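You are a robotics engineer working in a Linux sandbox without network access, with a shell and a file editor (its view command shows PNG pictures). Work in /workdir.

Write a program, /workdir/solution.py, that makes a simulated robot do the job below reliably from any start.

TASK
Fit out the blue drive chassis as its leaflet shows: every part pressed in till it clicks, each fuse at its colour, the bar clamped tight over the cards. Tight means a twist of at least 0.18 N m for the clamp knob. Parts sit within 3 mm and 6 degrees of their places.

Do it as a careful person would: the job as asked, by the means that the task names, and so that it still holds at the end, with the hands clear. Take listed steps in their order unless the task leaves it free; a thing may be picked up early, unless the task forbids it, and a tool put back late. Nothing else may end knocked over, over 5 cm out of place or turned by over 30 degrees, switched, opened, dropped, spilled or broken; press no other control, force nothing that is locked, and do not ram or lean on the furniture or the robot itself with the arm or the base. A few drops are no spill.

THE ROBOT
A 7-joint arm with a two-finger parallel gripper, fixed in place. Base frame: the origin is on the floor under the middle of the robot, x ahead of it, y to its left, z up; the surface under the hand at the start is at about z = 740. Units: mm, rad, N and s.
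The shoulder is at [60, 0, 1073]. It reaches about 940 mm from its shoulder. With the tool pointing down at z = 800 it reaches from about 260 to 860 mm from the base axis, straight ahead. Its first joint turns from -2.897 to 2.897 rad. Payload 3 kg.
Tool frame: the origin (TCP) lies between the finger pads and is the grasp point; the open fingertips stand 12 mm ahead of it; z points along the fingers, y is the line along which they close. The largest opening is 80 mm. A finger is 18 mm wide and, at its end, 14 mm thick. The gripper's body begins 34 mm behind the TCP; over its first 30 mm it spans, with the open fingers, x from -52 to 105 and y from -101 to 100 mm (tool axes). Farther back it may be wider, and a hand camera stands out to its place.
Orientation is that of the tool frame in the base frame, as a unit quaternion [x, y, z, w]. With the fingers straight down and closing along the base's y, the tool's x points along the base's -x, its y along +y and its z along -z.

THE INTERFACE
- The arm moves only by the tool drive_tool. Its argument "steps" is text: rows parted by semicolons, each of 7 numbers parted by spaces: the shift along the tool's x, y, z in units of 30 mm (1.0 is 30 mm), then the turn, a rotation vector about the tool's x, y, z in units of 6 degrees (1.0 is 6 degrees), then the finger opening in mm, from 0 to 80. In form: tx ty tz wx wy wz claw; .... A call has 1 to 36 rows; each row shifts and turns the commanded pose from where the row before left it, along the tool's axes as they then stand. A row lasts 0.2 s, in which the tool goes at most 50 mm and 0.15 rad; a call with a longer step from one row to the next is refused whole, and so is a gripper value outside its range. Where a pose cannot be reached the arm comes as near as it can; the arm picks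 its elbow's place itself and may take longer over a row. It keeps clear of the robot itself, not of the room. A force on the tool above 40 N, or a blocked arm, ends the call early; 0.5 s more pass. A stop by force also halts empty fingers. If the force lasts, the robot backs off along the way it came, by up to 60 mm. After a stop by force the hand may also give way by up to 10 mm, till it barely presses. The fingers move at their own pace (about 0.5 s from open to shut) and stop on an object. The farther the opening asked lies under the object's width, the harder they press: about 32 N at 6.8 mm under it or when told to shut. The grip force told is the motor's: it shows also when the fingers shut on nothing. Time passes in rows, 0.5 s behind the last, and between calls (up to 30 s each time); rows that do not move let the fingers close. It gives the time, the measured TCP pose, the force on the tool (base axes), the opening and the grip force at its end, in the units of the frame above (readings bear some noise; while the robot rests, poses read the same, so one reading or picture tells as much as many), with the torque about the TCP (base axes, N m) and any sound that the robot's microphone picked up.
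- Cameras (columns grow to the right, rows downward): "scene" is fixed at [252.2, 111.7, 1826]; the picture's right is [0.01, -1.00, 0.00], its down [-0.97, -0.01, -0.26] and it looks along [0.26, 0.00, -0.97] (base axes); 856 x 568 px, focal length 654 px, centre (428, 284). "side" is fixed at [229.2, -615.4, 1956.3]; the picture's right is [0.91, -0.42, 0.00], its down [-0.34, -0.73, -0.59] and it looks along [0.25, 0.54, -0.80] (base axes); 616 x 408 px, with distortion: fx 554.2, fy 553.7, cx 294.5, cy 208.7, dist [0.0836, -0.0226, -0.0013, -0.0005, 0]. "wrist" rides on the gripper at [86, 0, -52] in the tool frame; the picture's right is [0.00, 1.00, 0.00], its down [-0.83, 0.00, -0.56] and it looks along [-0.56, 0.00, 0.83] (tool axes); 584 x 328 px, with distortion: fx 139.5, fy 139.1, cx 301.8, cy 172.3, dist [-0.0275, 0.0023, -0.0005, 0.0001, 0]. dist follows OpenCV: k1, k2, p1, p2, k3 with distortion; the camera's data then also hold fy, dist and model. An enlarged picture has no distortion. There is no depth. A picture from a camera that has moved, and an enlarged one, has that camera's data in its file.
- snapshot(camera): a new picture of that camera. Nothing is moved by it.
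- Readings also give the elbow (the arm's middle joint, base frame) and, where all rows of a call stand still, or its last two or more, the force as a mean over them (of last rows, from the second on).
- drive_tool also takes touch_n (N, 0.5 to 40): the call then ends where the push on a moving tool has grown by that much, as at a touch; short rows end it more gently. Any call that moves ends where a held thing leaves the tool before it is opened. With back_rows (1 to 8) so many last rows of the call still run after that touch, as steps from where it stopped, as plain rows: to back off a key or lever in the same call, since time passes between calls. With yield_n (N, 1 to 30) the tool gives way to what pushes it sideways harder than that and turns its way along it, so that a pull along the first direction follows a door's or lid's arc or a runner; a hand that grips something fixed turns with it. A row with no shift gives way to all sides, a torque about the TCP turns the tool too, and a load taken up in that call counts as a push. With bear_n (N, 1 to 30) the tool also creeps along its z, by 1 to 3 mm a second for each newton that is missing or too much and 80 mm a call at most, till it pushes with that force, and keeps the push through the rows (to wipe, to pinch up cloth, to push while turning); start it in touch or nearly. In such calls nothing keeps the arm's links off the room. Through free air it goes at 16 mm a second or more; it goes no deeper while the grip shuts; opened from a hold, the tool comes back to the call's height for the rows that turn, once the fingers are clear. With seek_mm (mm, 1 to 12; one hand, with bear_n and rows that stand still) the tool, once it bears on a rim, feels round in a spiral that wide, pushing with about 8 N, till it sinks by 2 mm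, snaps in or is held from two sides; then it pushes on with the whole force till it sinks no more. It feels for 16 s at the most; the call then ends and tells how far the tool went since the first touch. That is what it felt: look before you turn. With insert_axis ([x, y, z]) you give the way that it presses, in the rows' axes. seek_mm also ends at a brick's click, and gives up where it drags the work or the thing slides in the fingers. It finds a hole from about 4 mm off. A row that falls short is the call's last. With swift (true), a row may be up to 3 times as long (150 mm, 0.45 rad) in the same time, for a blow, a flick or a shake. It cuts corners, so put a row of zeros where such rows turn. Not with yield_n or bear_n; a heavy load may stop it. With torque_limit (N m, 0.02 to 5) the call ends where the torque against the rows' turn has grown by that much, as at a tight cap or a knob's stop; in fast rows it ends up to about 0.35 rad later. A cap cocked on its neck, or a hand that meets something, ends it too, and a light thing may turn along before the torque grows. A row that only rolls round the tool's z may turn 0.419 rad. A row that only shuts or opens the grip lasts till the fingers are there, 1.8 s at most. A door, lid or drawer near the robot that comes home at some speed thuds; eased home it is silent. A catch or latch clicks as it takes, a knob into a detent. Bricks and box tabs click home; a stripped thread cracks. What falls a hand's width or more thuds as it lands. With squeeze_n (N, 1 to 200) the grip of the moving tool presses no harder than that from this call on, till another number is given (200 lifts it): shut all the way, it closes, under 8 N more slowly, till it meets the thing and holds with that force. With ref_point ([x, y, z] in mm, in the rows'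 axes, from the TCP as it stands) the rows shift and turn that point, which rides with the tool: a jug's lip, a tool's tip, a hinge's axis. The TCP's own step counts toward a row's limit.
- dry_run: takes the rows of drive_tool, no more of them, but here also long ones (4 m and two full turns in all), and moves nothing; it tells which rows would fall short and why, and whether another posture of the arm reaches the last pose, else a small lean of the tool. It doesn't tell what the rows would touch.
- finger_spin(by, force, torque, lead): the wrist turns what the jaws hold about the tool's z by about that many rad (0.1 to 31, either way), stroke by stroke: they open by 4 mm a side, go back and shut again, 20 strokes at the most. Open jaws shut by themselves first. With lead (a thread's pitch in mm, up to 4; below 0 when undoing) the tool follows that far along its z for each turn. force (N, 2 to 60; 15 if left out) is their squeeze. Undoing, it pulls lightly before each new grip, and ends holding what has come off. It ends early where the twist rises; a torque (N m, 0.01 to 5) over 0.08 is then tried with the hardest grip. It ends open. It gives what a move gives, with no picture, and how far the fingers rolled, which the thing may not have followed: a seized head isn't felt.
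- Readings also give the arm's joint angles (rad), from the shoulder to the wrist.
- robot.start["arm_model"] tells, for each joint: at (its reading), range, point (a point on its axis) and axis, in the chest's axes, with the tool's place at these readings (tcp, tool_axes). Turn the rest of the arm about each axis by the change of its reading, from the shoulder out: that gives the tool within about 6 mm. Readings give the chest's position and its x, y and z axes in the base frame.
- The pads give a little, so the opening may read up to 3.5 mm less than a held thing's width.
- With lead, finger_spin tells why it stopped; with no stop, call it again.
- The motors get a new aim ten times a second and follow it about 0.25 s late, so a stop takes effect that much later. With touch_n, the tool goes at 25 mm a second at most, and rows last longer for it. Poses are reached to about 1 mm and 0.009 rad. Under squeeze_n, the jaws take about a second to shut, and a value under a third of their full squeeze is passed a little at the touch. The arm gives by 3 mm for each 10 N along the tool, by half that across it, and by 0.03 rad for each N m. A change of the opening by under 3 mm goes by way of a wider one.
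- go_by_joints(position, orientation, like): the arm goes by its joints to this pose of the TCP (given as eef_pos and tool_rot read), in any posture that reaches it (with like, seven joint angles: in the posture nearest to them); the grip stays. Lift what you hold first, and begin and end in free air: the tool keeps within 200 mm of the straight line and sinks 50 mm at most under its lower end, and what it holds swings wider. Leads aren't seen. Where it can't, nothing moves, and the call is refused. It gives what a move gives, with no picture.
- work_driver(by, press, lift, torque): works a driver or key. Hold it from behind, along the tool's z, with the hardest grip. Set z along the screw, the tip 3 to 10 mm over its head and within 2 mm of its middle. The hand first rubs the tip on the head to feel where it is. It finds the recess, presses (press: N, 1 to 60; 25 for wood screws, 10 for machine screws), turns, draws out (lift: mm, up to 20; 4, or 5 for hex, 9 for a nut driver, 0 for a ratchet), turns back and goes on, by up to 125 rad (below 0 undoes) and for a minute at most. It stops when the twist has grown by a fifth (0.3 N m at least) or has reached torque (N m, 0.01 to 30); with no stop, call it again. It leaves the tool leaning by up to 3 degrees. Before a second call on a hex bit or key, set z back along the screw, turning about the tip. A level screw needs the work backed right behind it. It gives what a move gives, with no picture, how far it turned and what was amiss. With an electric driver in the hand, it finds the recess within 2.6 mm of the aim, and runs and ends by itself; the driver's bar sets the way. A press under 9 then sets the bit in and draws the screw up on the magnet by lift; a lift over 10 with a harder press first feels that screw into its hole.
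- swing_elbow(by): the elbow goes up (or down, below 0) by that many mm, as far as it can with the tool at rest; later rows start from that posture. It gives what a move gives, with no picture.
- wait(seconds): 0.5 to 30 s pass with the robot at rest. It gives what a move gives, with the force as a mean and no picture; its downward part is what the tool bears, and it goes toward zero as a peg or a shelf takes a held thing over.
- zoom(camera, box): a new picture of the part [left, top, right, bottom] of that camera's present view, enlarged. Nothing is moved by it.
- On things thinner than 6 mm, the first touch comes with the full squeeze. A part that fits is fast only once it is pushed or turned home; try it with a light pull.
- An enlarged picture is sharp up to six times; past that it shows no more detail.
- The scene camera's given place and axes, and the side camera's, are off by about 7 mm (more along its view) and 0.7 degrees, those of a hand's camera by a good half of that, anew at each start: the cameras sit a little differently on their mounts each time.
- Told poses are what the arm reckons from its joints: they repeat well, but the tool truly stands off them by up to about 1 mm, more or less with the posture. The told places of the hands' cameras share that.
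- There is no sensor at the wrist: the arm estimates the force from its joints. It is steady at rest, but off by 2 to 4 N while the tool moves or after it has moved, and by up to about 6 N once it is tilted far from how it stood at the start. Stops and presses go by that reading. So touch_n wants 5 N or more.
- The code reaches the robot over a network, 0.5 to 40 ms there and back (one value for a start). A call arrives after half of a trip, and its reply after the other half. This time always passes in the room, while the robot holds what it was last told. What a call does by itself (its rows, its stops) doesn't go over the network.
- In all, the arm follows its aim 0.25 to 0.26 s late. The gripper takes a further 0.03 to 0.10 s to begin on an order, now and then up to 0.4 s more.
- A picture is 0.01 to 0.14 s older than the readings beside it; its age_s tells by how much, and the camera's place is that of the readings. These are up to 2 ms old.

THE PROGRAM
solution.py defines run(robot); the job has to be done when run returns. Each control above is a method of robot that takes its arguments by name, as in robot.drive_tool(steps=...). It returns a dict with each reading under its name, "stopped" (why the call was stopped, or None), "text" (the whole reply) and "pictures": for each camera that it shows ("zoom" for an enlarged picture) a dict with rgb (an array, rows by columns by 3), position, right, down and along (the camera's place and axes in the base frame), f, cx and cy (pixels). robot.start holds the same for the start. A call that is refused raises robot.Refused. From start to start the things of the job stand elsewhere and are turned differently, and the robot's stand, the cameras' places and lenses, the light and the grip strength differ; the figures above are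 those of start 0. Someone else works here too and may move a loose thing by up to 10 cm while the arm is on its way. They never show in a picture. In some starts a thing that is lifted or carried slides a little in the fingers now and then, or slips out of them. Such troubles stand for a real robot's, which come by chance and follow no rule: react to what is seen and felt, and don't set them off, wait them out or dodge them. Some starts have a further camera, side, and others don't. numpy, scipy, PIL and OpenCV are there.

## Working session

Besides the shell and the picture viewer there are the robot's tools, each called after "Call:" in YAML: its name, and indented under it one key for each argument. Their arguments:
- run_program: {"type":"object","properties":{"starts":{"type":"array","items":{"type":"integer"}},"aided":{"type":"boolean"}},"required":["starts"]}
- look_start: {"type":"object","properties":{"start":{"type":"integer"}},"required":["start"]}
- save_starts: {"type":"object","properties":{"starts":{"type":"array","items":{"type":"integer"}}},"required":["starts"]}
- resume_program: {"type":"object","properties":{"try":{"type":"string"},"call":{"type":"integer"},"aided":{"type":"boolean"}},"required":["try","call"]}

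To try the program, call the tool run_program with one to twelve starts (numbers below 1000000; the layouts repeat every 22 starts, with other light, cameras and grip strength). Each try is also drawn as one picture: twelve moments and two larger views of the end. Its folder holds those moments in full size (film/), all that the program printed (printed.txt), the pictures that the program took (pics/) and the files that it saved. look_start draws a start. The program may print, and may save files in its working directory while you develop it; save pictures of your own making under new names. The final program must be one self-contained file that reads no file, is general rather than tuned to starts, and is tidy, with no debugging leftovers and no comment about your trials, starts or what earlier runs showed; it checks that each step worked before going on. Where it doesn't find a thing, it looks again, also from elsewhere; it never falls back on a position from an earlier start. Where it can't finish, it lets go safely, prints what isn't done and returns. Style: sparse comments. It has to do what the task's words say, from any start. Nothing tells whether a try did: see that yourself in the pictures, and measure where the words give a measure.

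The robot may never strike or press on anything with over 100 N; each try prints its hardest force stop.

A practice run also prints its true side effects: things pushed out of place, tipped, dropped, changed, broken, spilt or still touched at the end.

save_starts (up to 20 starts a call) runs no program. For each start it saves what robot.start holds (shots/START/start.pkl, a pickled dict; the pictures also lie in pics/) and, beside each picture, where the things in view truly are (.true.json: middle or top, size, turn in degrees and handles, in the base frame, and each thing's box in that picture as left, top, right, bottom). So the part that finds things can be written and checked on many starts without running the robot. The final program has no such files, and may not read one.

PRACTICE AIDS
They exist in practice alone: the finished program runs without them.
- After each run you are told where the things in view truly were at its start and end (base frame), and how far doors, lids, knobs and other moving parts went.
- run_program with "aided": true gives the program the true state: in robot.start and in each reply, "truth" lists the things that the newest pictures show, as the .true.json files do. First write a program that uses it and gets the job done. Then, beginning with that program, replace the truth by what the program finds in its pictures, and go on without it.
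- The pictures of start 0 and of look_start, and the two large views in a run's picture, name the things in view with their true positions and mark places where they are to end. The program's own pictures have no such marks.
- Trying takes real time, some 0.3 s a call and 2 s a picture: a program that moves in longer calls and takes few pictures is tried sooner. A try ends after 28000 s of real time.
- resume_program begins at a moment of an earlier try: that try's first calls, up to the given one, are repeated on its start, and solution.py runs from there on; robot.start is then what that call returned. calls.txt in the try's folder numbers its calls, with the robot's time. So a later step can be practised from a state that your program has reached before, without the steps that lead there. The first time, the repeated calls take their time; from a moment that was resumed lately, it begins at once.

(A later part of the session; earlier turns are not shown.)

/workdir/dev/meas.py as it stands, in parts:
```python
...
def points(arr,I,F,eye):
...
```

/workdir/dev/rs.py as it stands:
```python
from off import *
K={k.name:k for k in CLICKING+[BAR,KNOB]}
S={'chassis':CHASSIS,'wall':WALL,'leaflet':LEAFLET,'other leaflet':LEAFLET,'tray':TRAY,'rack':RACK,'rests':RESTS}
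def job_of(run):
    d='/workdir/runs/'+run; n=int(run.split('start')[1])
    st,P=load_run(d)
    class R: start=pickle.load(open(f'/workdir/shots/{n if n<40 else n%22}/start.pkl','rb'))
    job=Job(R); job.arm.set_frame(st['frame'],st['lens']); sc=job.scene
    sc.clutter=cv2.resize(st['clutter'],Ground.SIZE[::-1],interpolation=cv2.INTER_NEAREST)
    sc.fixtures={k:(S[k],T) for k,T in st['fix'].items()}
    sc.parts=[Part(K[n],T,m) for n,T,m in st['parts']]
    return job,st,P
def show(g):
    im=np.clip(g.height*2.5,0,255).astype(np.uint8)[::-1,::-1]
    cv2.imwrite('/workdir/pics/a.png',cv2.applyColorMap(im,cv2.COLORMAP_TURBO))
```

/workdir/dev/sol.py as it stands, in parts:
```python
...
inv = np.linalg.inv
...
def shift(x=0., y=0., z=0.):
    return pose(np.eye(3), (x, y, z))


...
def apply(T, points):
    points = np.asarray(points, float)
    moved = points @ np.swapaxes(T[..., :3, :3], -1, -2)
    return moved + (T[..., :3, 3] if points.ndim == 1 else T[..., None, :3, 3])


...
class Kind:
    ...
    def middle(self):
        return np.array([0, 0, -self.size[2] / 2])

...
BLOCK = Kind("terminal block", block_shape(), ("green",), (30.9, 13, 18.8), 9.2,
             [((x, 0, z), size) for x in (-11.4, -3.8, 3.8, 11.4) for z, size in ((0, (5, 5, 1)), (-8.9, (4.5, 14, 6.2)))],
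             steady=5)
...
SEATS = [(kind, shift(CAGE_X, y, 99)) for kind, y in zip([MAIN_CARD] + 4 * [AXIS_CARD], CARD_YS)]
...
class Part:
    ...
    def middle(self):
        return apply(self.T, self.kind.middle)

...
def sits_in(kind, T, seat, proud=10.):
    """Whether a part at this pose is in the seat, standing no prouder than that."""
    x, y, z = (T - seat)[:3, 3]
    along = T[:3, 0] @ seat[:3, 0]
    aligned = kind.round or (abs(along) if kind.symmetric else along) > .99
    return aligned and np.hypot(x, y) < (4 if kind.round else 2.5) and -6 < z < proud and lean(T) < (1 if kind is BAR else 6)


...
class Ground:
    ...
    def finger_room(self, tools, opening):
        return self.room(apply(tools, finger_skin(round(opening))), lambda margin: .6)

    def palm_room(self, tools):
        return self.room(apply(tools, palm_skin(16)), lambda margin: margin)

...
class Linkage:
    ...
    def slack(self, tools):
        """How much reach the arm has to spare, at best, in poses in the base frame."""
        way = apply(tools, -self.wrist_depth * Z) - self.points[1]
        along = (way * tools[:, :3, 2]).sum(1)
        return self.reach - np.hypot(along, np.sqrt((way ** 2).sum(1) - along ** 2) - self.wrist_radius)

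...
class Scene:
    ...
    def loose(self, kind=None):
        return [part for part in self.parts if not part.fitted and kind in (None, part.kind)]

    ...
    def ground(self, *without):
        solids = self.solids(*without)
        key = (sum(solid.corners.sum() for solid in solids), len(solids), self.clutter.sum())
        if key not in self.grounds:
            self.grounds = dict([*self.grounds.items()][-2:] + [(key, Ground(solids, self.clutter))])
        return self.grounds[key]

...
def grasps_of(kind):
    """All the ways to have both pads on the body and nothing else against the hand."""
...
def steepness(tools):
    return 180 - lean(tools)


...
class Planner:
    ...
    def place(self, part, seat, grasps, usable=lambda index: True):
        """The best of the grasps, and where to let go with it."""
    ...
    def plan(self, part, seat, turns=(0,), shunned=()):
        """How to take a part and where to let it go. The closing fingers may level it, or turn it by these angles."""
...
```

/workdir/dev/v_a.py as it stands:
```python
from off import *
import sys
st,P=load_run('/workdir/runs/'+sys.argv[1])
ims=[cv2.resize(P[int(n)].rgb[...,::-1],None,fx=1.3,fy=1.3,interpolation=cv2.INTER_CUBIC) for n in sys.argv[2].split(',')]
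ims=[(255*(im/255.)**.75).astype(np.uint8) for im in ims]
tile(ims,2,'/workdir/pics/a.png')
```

View /workdir/pics/a.png

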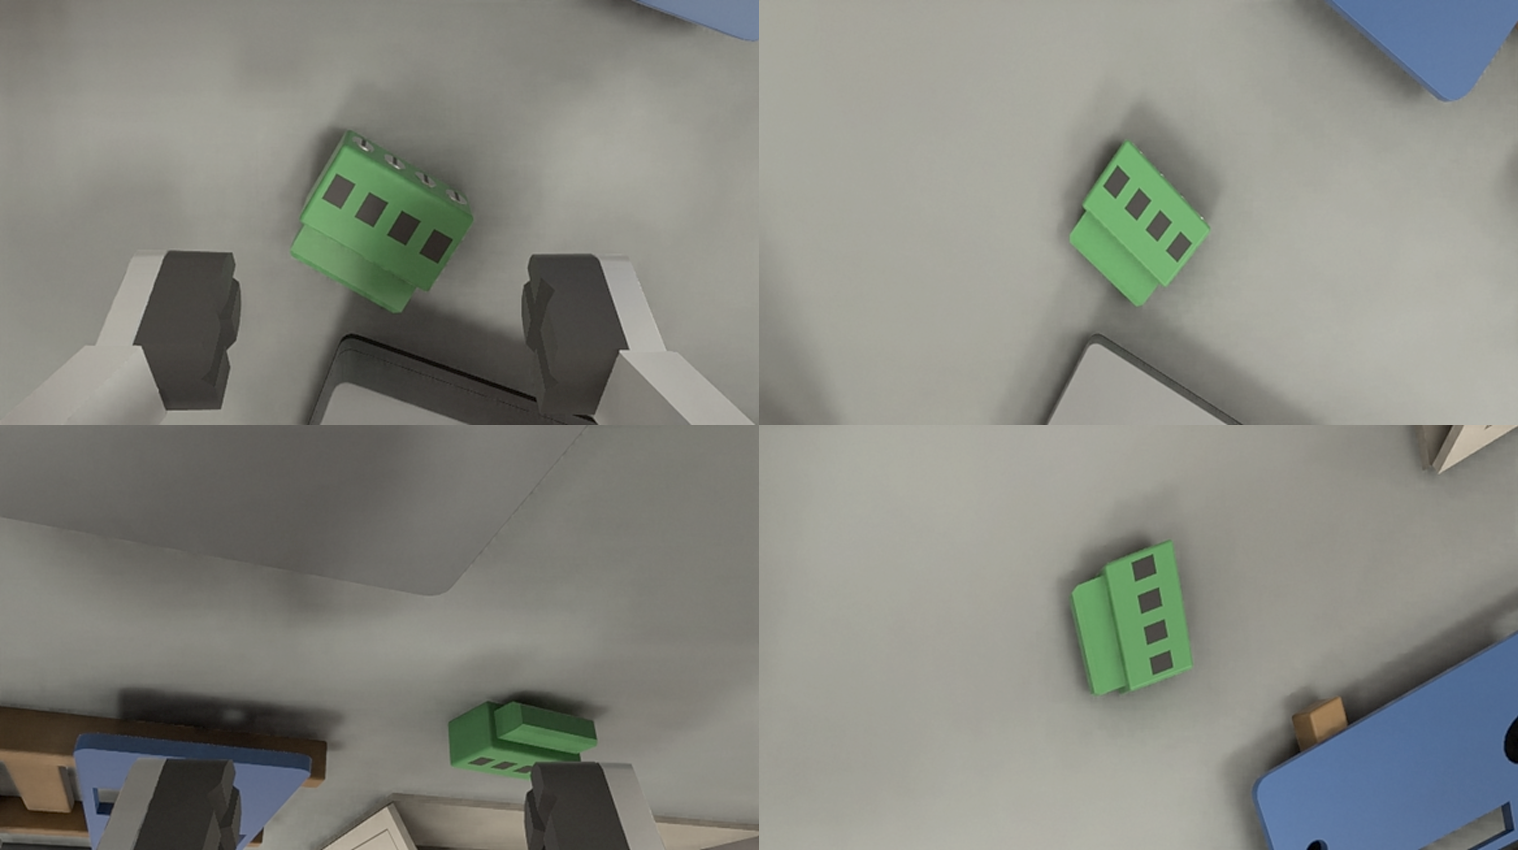

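View /workdir/runs/022_start35/film.png

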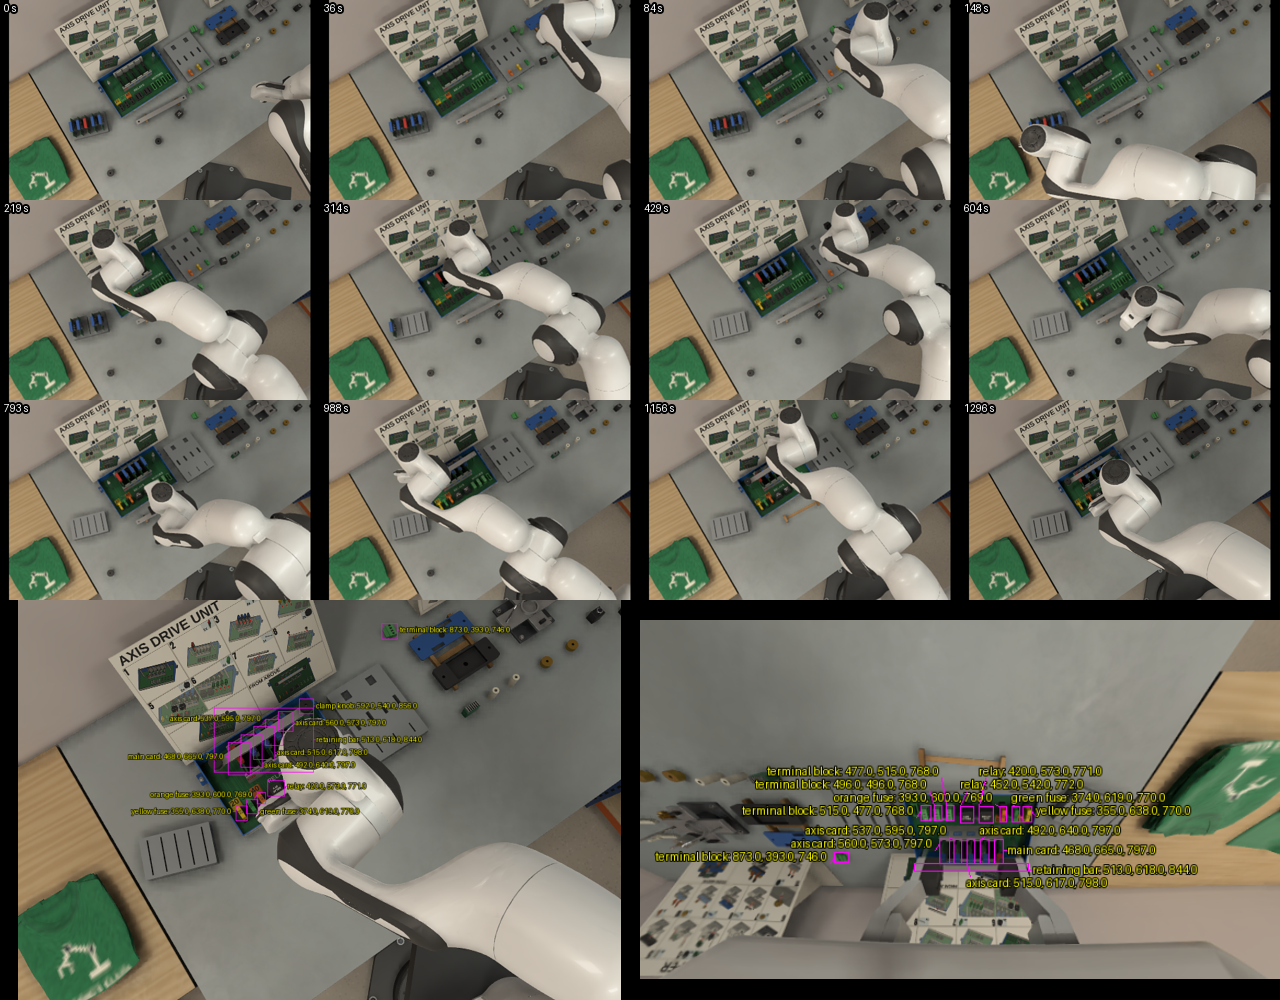

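```bash
cd /workdir/dev; cat > q4.py <<'EOF'
from rs import *
np.set_printoptions(precision=1,suppress=True)
job,st,P=job_of('022_start35'); sc=job.scene
L=job.arm.linkage; print('shoulder',L.points[1],apply(inv(job.arm.frame),L.points[1]),'reach',L.reach,L.wrist_depth,L.wrist_radius, L.low,L.high)
for p in sc.parts: p.fitted=any(k is p.kind and sits_in(k,p.T,s) for k,s in SEATS)
tb=sc.loose(BLOCK)[0]; print(tb.middle, apply(job.arm.frame,tb.middle))
T1=tb.T.copy(); T0=shift(79.3-tb.middle[0],-372.3-tb.middle[1])@T1
for T in (T0,T1):
    tb.T=T; g=sc.ground(tb); G=grasps_of(BLOCK)
    tools=T@G.poses; ok=(steepness(tools)<66)&(apply(tools,12*Z)[:,2]>0)
    tools=tools[ok]; G=G[ok]; sl=L.slack(job.arm.frame@tools)
    for w in np.unique(G.widths):
        m=G.widths==w
        if m.any():
            fr=g.finger_room(tools[m],w+3); i=np.flatnonzero(m)[fr>=0]
            pr=g.palm_room(tools[i]); 
            print('w',w,m.sum(),'fingers',len(i),'best slack',sl[i].max() if len(i) else None,'palm',(pr>0).sum(),sl[i][pr>0].max() if (pr>0).any() else None, steepness(tools[i][pr>0])[sl[i][pr>0].argmax()] if (pr>0).any() else None)
    for turns in ((0,),job.TURNS):
        pl=job.planner.plan(tb,SEATS[13][1],turns); print(turns,pl and (pl.cost,pl.span,pl.opening,steepness(pl.pick),pl.place[:3,3]))
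show(sc.ground(tb))
EOF
python3 q4.py
```

```text
shoulder [  60.1    0.  1073. ] [-716.2 -116.6  332.8] reach 719.3883321614601 206.99945233720064 87.96946477101594 [-2.9 -1.7 -2.9  0.1 -2.9 -0.6 -3.6] [2.9 1.7 2.9 3.  2.9 3.1 2.1]
[ 135.3 -419.7    7.4] [875.3 390.2 747.3]
w 28.0 5150 fingers 958 best slack 52.840076731439694 palm 273 -31.51546586011682 0.8053524624885995
w 30.9 6648 fingers 3202 best slack -31.27151202539892 palm 1307 -31.27151202539892 20.80071253711651
(0,) None
(-45, -30, -20, -10, 10, 20, 30) (np.float64(45.84704818450689), np.float64(30.9), np.float64(48.16085877977517), np.float64(25.800674463792404), array([-231.9, -295.3,    6.5]))
w 28.0 5150 fingers 1740 best slack -2.723171641597446 palm 600 -25.692337997731556 24.924068944676065
w 30.9 6648 fingers 3240 best slack -96.11617114451838 palm 1184 -96.11617114451838 25.800674463792404
(0,) None
(-45, -30, -20, -10, 10, 20, 30) None
```

View /workdir/pics/a.png

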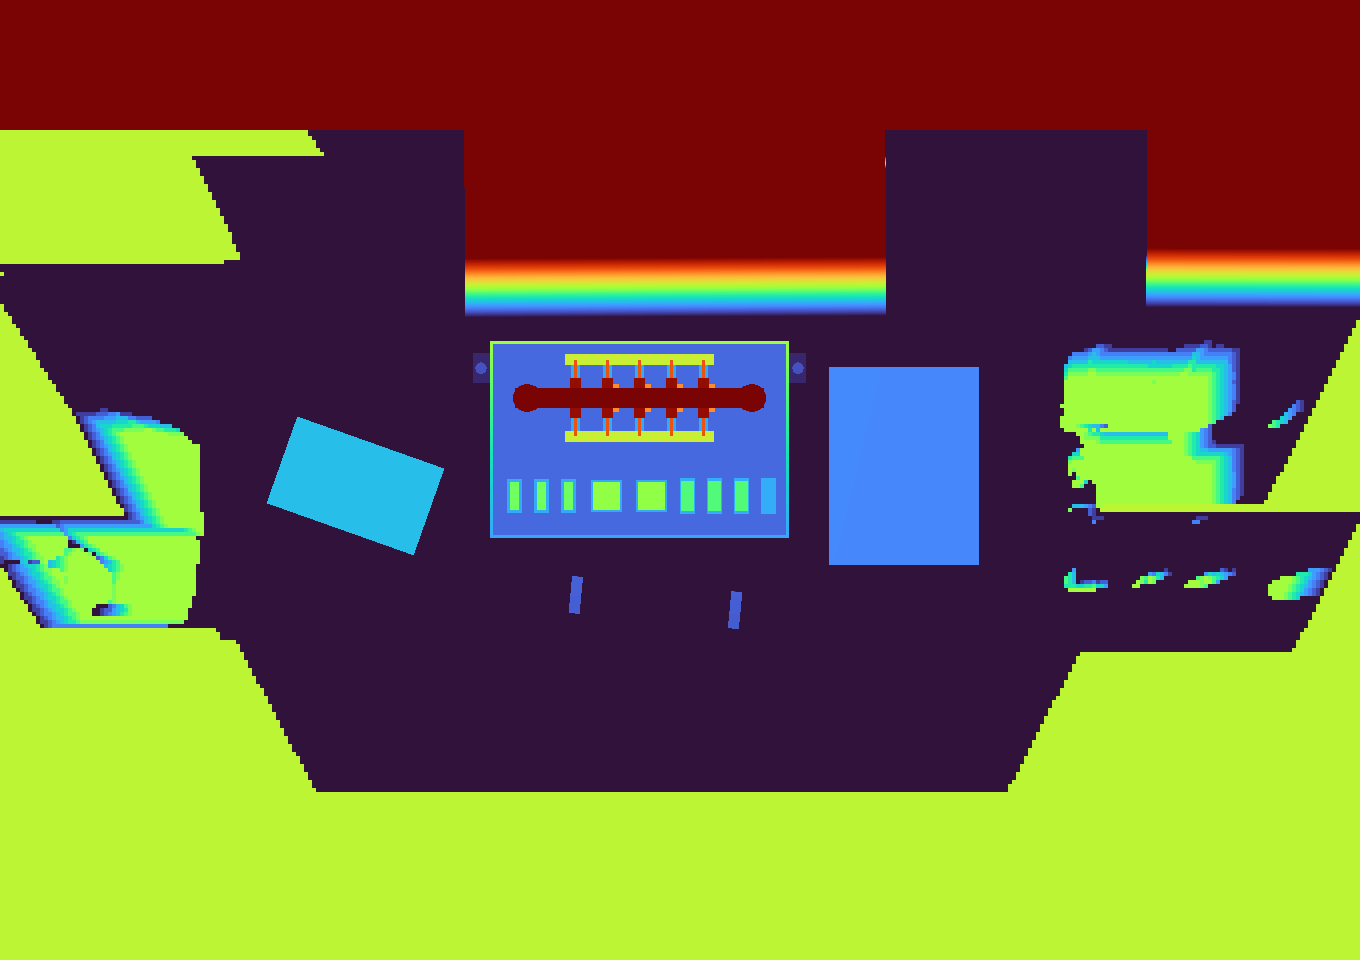

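```bash
cd /workdir; cat src/40_finding*; python3 dev/v_a.py 022_start35 11,12,13,116,117,110
```

```text
# ---------------------------------------------------------------- finding things

FAR = 2000.


def disc(radius):
    return cv2.getStructuringElement(cv2.MORPH_ELLIPSE, (2 * int(round(radius)) + 1,) * 2)


def edge_map(pictures, points):
    """Edges that the pictures agree on at a level grid of points, as doubled directions."""
    total, count = 0, 0
    for picture in pictures:
        tone = picture.read(picture.smooth, points)
        dx, dy = (cv2.Sobel(tone, cv2.CV_32F, *order) / 8 for order in ((0, 1), (1, 0)))
        doubled = np.dstack([(dx * dx - dy * dy).sum(2), 2 * (dx * dy).sum(2)])
        seen = picture.inside(picture.project(points), 3)[..., None]
        total, count = total + seen * doubled / (norm(doubled, axis=2, keepdims=True) + .03), count + seen
    return (total / (count + .5)).astype(np.float32)


def spot_flat(shape, level, pictures, points, yaws):
    """The place of a flat thing, by the edges of its top."""
    spots, along, first, second, _ = shape.samples
    on_top = spots[:, 2] > spots[:, 2].max() - .5

    def template(yaw, step):
        half = int(norm(spots, axis=1).max() / step) + 4
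        patch = np.zeros((2 * half + 1, 2 * half + 1, 2), np.float32)
        i, j, _ = (apply(turn(Z, yaw), spots[on_top]) / step + half).round().astype(int).T
        x, y, _ = apply(turn(Z, yaw), along[on_top]).T
        np.add.at(patch, (i, j), -np.column_stack([x * x - y * y, 2 * x * y]))
        return cv2.GaussianBlur(patch, (0, 0), 1)

    edges = edge_map(pictures, points * (1, 1, 0) + level * Z)
    edges[CHASSIS.solids[2].outside(points * (1, 1, 0)) < 6] = 0
    _, T = best_match(edges, template, points * (1, 1, 0), yaws)
    return shift(z=level - spots[:, 2].max()) @ T


def clue_maps(kind, point, picture, others):
    """Round a point of a picture: how well each pixel suits an outline, an inner edge or the inside."""
    half = int(norm(kind.shape.corners - kind.middle, axis=1).max()) + 28
    scale, centre = picture.scale(point), picture.project(point)
    pixels = (centre + scale * grid(-half, half + 1, -half, half + 1, 1)[..., :2]).astype(np.float32)
    blur = max(.45 * scale, .1)
    tone = sample(cv2.GaussianBlur(picture.smooth, (0, 0), blur), pixels)
    colour = cv2.morphologyEx(sample(cv2.GaussianBlur(picture.mask(*kind.colours), (0, 0), blur), pixels), cv2.MORPH_CLOSE, disc(3))
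    rays = picture.rays(pixels)
    depth = first_hit([*others, *picture.hand], picture.eye, rays.reshape(-1, 3)).reshape(pixels.shape[:2])
    hidden = (depth < picture.f / scale - 6) | ~picture.inside(pixels)
    slopes = [cv2.Sobel(tone, cv2.CV_32F, *order) / 8 for order in ((0, 1), (1, 0))]
    rims, inner = [], []
    for x, y in ring(0, 0, 1, 16):
        edge = norm(x * slopes[0] + y * slopes[1], axis=2)
        edge = cv2.GaussianBlur(edge / (edge + .2), (0, 0), 1)
        inside, outside = (ndimage.shift(colour, (way * x, way * y), order=1, mode="nearest") for way in (2, -2))
        rims.append(.7 * edge + .6 * inside - .4 * outside)
        inner.append(.4 * edge + .6 * colour)
    maps = np.array(rims + inner + [.6 * colour])
    maps[:, hidden] = .35
    return maps, centre, scale


def rough_poses(kind, point, pictures, others, floors):
    """The poses near a point that suit the pictures best: some upright, some lying, some leaning."""
    attitudes = kind.attitudes
    spots, along, first, second = (np.einsum("nij,pj->npi", attitudes[:, :3, :3], v) for v in kind.outline)
    heights = apply(attitudes, kind.middle)[:, 2]
    views = []
    for picture in pictures:
        maps, centre, scale = clue_maps(kind, point, picture, others)
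        sight, size = unit(picture.eye - point), maps.shape[1]
        flat = np.array([picture.project(point + axis) - centre for axis in (X, Y, Z)]) / scale
        a, b = first @ sight, second @ sight
        normal = (along @ flat)[..., ::-1] * (1, -1)
        normal *= np.sign((normal * ((first + second) @ flat)).sum(-1, keepdims=True))
        layer = (np.arctan2(normal[..., 1], normal[..., 0]) * 8 / np.pi).round().astype(int) % 16
        layer = np.where(a * b < 0, layer, np.where(a > 0, layer + 16, 32))
        weight = np.where(a * b < 0, 1, .35).astype(np.float32)
        cells = ((picture.project(point + spots) - centre) / scale).round().astype(int) + size // 2
        views.append((maps.ravel(), (layer * size + cells[..., 0]) * size + cells[..., 1], weight / weight.sum(1)[:, None], flat, size))

    def rate(which, places):
        total = 0
        for maps, index, weight, flat, size in views:
            moves = np.clip(((places - point) @ flat).round().astype(int), -25, 25) @ (size, 1)
            total += np.einsum("nmp,np->nm", maps.take(index[which, None] + moves[..., None], mode="clip"), weight[which])
        return total / len(views)

    around = grid(-12, 13, -12, 13, 3).reshape(-1, 3) + point * (1, 1, 0)
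    around = np.concatenate([around + floor * Z for floor in floors])
    upright, level = attitudes[:, 2, 2] > .999, abs(attitudes[:, 2, :3]).max(1) > .999
    poses = []
    for group, count in ((upright, 3), (level & ~upright, 6), (~level, 10)):
        which = np.flatnonzero(group)
        places = around + heights[which, None, None] * Z
        for step, kept in ((2, 200), (1.5, 100), (1, 50), (0, 50)):
            scores = np.concatenate([rate(which[i:i + 20], places[i:i + 20]) for i in range(0, len(which), 20)])
            best = np.argsort(-scores.max(1))[:kept]
            which, found = which[best], places[best, scores[best].argmax(1)]
            places = found[:, None] + step * np.array(list(product((-1, 0, 1), repeat=3)))
        for i, place in zip(which, found):
            T = shift(*place - heights[i] * Z) @ attitudes[i]
            if len(poses) < count and not any(alike(kind, T, other) for other in poses):
                poses.append(T)
    return poses


def alike(kind, A, B):
    """Whether the body fills much the same space in both poses."""
    half = np.array(kind.size) / 2
    corners = apply(inv(A) @ B, kind.shape.solids[0].corners) - kind.middle
    return (abs(corners) - half).max() < 2.6


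def paintwork(kind, poses, pictures, others):
    """Above zero where print and holes show as expected, below it where the faces look wrong."""
    total, count = 0, 20
    for T, picture in zip(poses, pictures):
        points, normals, marked = kind.faces
        points, blockers = apply(T, points), [*others, *picture.hand, *kind.shape.placed(T)[1:]]
        seen = (unit(picture.eye - points) @ T[:3, :3] * normals).sum(1) > .35
        seen &= picture.inside(picture.project(points))
        seen[seen] = first_hit(blockers, picture.eye, points[seen] - picture.eye) > 1
        for normal in np.unique(normals[seen], axis=0):
            face = seen & (normals @ normal > 0)
            value = picture.read(picture.tones[2], points[face])
            foreign = np.clip(abs(np.log(value / np.median(value))) / .3 - .5, 0, 1)
            if kind.colours:
                missing = 1 - picture.read(picture.mask(*kind.colours), points[face])
                foreign = np.maximum(foreign, missing * (.4 if "dark" in kind.colours else 1))
            total += np.where(marked[face], 2 * (foreign - .25), -foreign).sum()
            count += face.sum()
    return total / count


def refine(kind, T, pictures, others, spread=(2, 2, 2, .12, .12, .12), reaches=(2.5, 1.8, 1.2, .8, .7)):
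    """The part fitted from a near pose. Its merit is about 0.8 if it is right, and under 0.4 if not."""
    T, poses = fit(kind.shape, T, pictures, spread, reaches, others)
    return Part(kind, T, agreement(kind.shape, poses, pictures, others) + paintwork(kind, poses, pictures, others))


def locate(kind, point, pictures, others, floors=(0,)):
    """The best pose for a part of this kind near the point, and its lead over the lookalikes."""
    def rank(part):
        misfit = abs(apply(part.T, kind.shape.corners)[:, 2].min() - np.array(floors)).min()
        return part.merit + .04 * (abs(part.T[2, :3]).max() > .997) - .03 * np.clip(misfit - 1.5, 0, 4)

    best = max((refine(kind, T, pictures, others) for T in rough_poses(kind, point, pictures, others, floors)), key=rank)
    flips = [refine(kind, best.T @ turned, pictures, others, reaches=(1.5, 1, .7)) for turned in kind.lookalikes]
    flips.sort(key=rank, reverse=True)
    return flips[0], rank(flips[0]) - rank(flips[1])


def close_merit(kind, T, picture, others=()):
    """How well one close picture bears a pose out. The edges across it count most, as they tell the height."""
    across = abs(visible_edges(kind.shape, T, picture, others)[2][:, 1]) > .7
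    if len(across) < 3:
        return 0.
    merit = .4 * paintwork(kind, [T], [picture], others) if kind in SMALL_PARTS else 0
    for which, within, weight in ((across, .5, .7), (~across, .9, .3)):
        merit += weight * support(kind.shape, T, picture, others, within)[which].sum() / (which.sum() + 4)
    return merit


def held_pose(kind, grasp, picture):
    """A held part's merit and pose: as the grasp has it, unless the picture clearly shows otherwise."""
    closing, upward = abs(grasp[:3, 1]), (picture.tool @ inv(grasp))[2, :3] ** 2
    spread = np.r_[.35 + .1 * closing + upward * (1 - closing), .008 + .03 * closing]
    down, crosswise = unit(picture.tool[2, :3] * (-1, 0, -1)), unit(np.cross(apply(inv(picture.tool), picture.eye), Y))

    def trial(slide, angle, doubt):
        start = picture.tool @ shift(*slide) @ turn(Y, angle) @ inv(grasp)
        T, _ = fit(kind.shape, start, [picture], spread, (2, 1.2, .8, .6))
        return close_merit(kind, T, picture) - doubt, T

    best = trial(0 * Z, 0, 0)
    slides = [(mm * down, 0, .04 + .006 * mm) for mm in (2, 4, 6, 8, 10, 13)]
    others = [(mm * crosswise, angle, .12 + .01 * abs(mm) + .1 * bool(angle) + .002 * abs(angle))
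              for mm, angle in product((-5, -2.5, 0, 2.5, 5), range(-28, 29, 7))]
    for slide, angle, doubt in slides + others:
        if best[0] + doubt < .85:
            best = max(best, trial(slide, angle, doubt), key=lambda found: found[0])
    return best


def depth_image(picture, solids):
    """For each pixel, the distance along the view to the nearest solid."""
    pixels = grid(.5, picture.size[0], .5, picture.size[1], 2)[..., :2].swapaxes(0, 1)
    rays = picture.rays(pixels)
    depth = np.minimum(first_hit([*solids, *picture.hand], picture.eye, rays.reshape(-1, 3)), FAR)
    return cv2.resize(depth.reshape(pixels.shape[:2]).astype(np.float32), picture.size, interpolation=cv2.INTER_NEAREST)


def hull(pictures, images, depths, points):
    """At each point, the mean of the images over the pictures that see it, and how many do."""
    total, count = 0, 0
    for picture, image, depth in zip(pictures, images, depths):
        pixels = picture.project(points)
        seen = picture.inside(pixels, 2) & ((points - picture.eye) @ picture.T[:3, 2] < sample(depth, pixels) + 2)
        total, count = total + seen * sample(image, pixels), count + seen
    return total / np.maximum(count, 1), count


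def unexplained(colour, picture, depth):
    """The colour's mask, weakened where the chassis itself or what is fitted there accounts for it."""
    rays = picture.rays(np.dstack(np.meshgrid(*map(np.arange, picture.size))))
    x, y, z = np.moveaxis(picture.eye + depth[..., None] * rays, -1, 0)
    chassis = (np.maximum(abs(x) - 97, abs(y) - 148.3) < 5 * (colour == "blue")) & (depth < FAR)
    board = chassis & (abs(z - BOARD_TOP) < 1.5)
    own = {kind.colours[0]: (abs(x + 24) < 14) & (abs(y - label) < 14) for kind, label in zip(FUSES, FUSE_YS)}
    own["green"] |= ~board & ((y < -38) | (z > SOCKET_TOP + 2))
    weight = np.where(chassis & own.get(colour, ~board), .5, 1).astype(np.float32)
    if colour == "green" and board.any():
        value = picture.tones[2]
        weight[chassis] *= np.clip(2.5 * value[chassis] / np.median(value[board]) - 2.8, .2, 1)
    return weight * picture.mask(colour)


def blobs(colour, pictures, depths, area, levels):
    """Part-sized patches of a colour that the pictures agree on, as (strength, point), the best first."""
    images = []
    for picture, depth in zip(pictures, depths):
        mask = unexplained(colour, picture, depth)
        closed = cv2.morphologyEx(mask, cv2.MORPH_CLOSE, disc(3 * picture.f / picture.eye[2]))
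        lettering = np.clip(closed - mask - .4, 0, 1) * (picture.tones[2] > .8) * (colour == "dark")
        images.append(closed + 2 * cv2.GaussianBlur(lettering, (0, 0), 2))
    layers = []
    for level in levels:
        mean, count = hull(pictures, images, depths, area + level * Z)
        layers.append(cv2.GaussianBlur((mean ** 2 * np.minimum(count, 2) / 2).astype(np.float32), (0, 0), 1.7))
    layers = np.array(layers)
    flat = ndimage.gaussian_filter(layers.max(0) + layers.mean(0), 1) / 2
    strength, found = flat - 1.2 * ndimage.gaussian_filter(flat, 9), []
    while strength.max() > .04:
        i, j = np.unravel_index(strength.argmax(), strength.shape)
        found.append((strength[i, j], area[i, j] + Z * np.average(levels, weights=layers[:, i, j] ** 2)))
        strength[norm(area - area[i, j], axis=2) < 17] = 0
    return found


def clutter_map(pictures, solids, earlier):
    """Heights of what is neither bare table nor one of the solids; the earlier ones where it is not shown."""
    area = grid(*np.column_stack([Ground.CORNER, Ground.CORNER + Ground.SIZE]).ravel() + 1.5, 4)
    shaded = Ground(solids).under(area, 12) > 12
    shaded = cv2.dilate(shaded.astype(np.uint8), disc(3)) > 0
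    vivid, odd, depths = [], [], []
    for picture in pictures:
        (hue, saturation, value), scale = picture.tones, picture.f / picture.eye[2]
        wood = ((abs(hue - 32) < 8) & (abs(saturation - .33) < .15)).astype(np.uint8)
        bare = cv2.dilate(cv2.erode(wood, disc(12 * scale)), disc(17 * scale)) > 0
        for images, foreign in ((vivid, (saturation > .35) & (value > .3)), (odd, (saturation > .13) | (value < .4))):
            images.append(cv2.dilate(cv2.morphologyEx((foreign & ~bare).astype(np.float32), cv2.MORPH_OPEN, disc(1)), disc(1)))
        explained = cv2.erode(depth_image(picture, solids), disc(4 * scale))
        depths.append(np.where(explained < FAR, 0, FAR).astype(np.float32))
    heights = np.zeros(area.shape[:2], np.float32)
    for level in range(2, 50, 5):
        (sure, count), (likely, _) = (hull(pictures, images, depths, area + level * Z) for images in (vivid, odd))
        heights[(np.where(shaded, sure, likely) > .8) & (count > 1)] = level + 4
    shown = sum(picture.inside(picture.project(area)) for picture in pictures)
    heights = np.where(shown < 2, np.minimum(earlier[::4, ::4], 55), heights)
    return cv2.resize(heights, Ground.SIZE[::-1], interpolation=cv2.INTER_NEAREST)
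```

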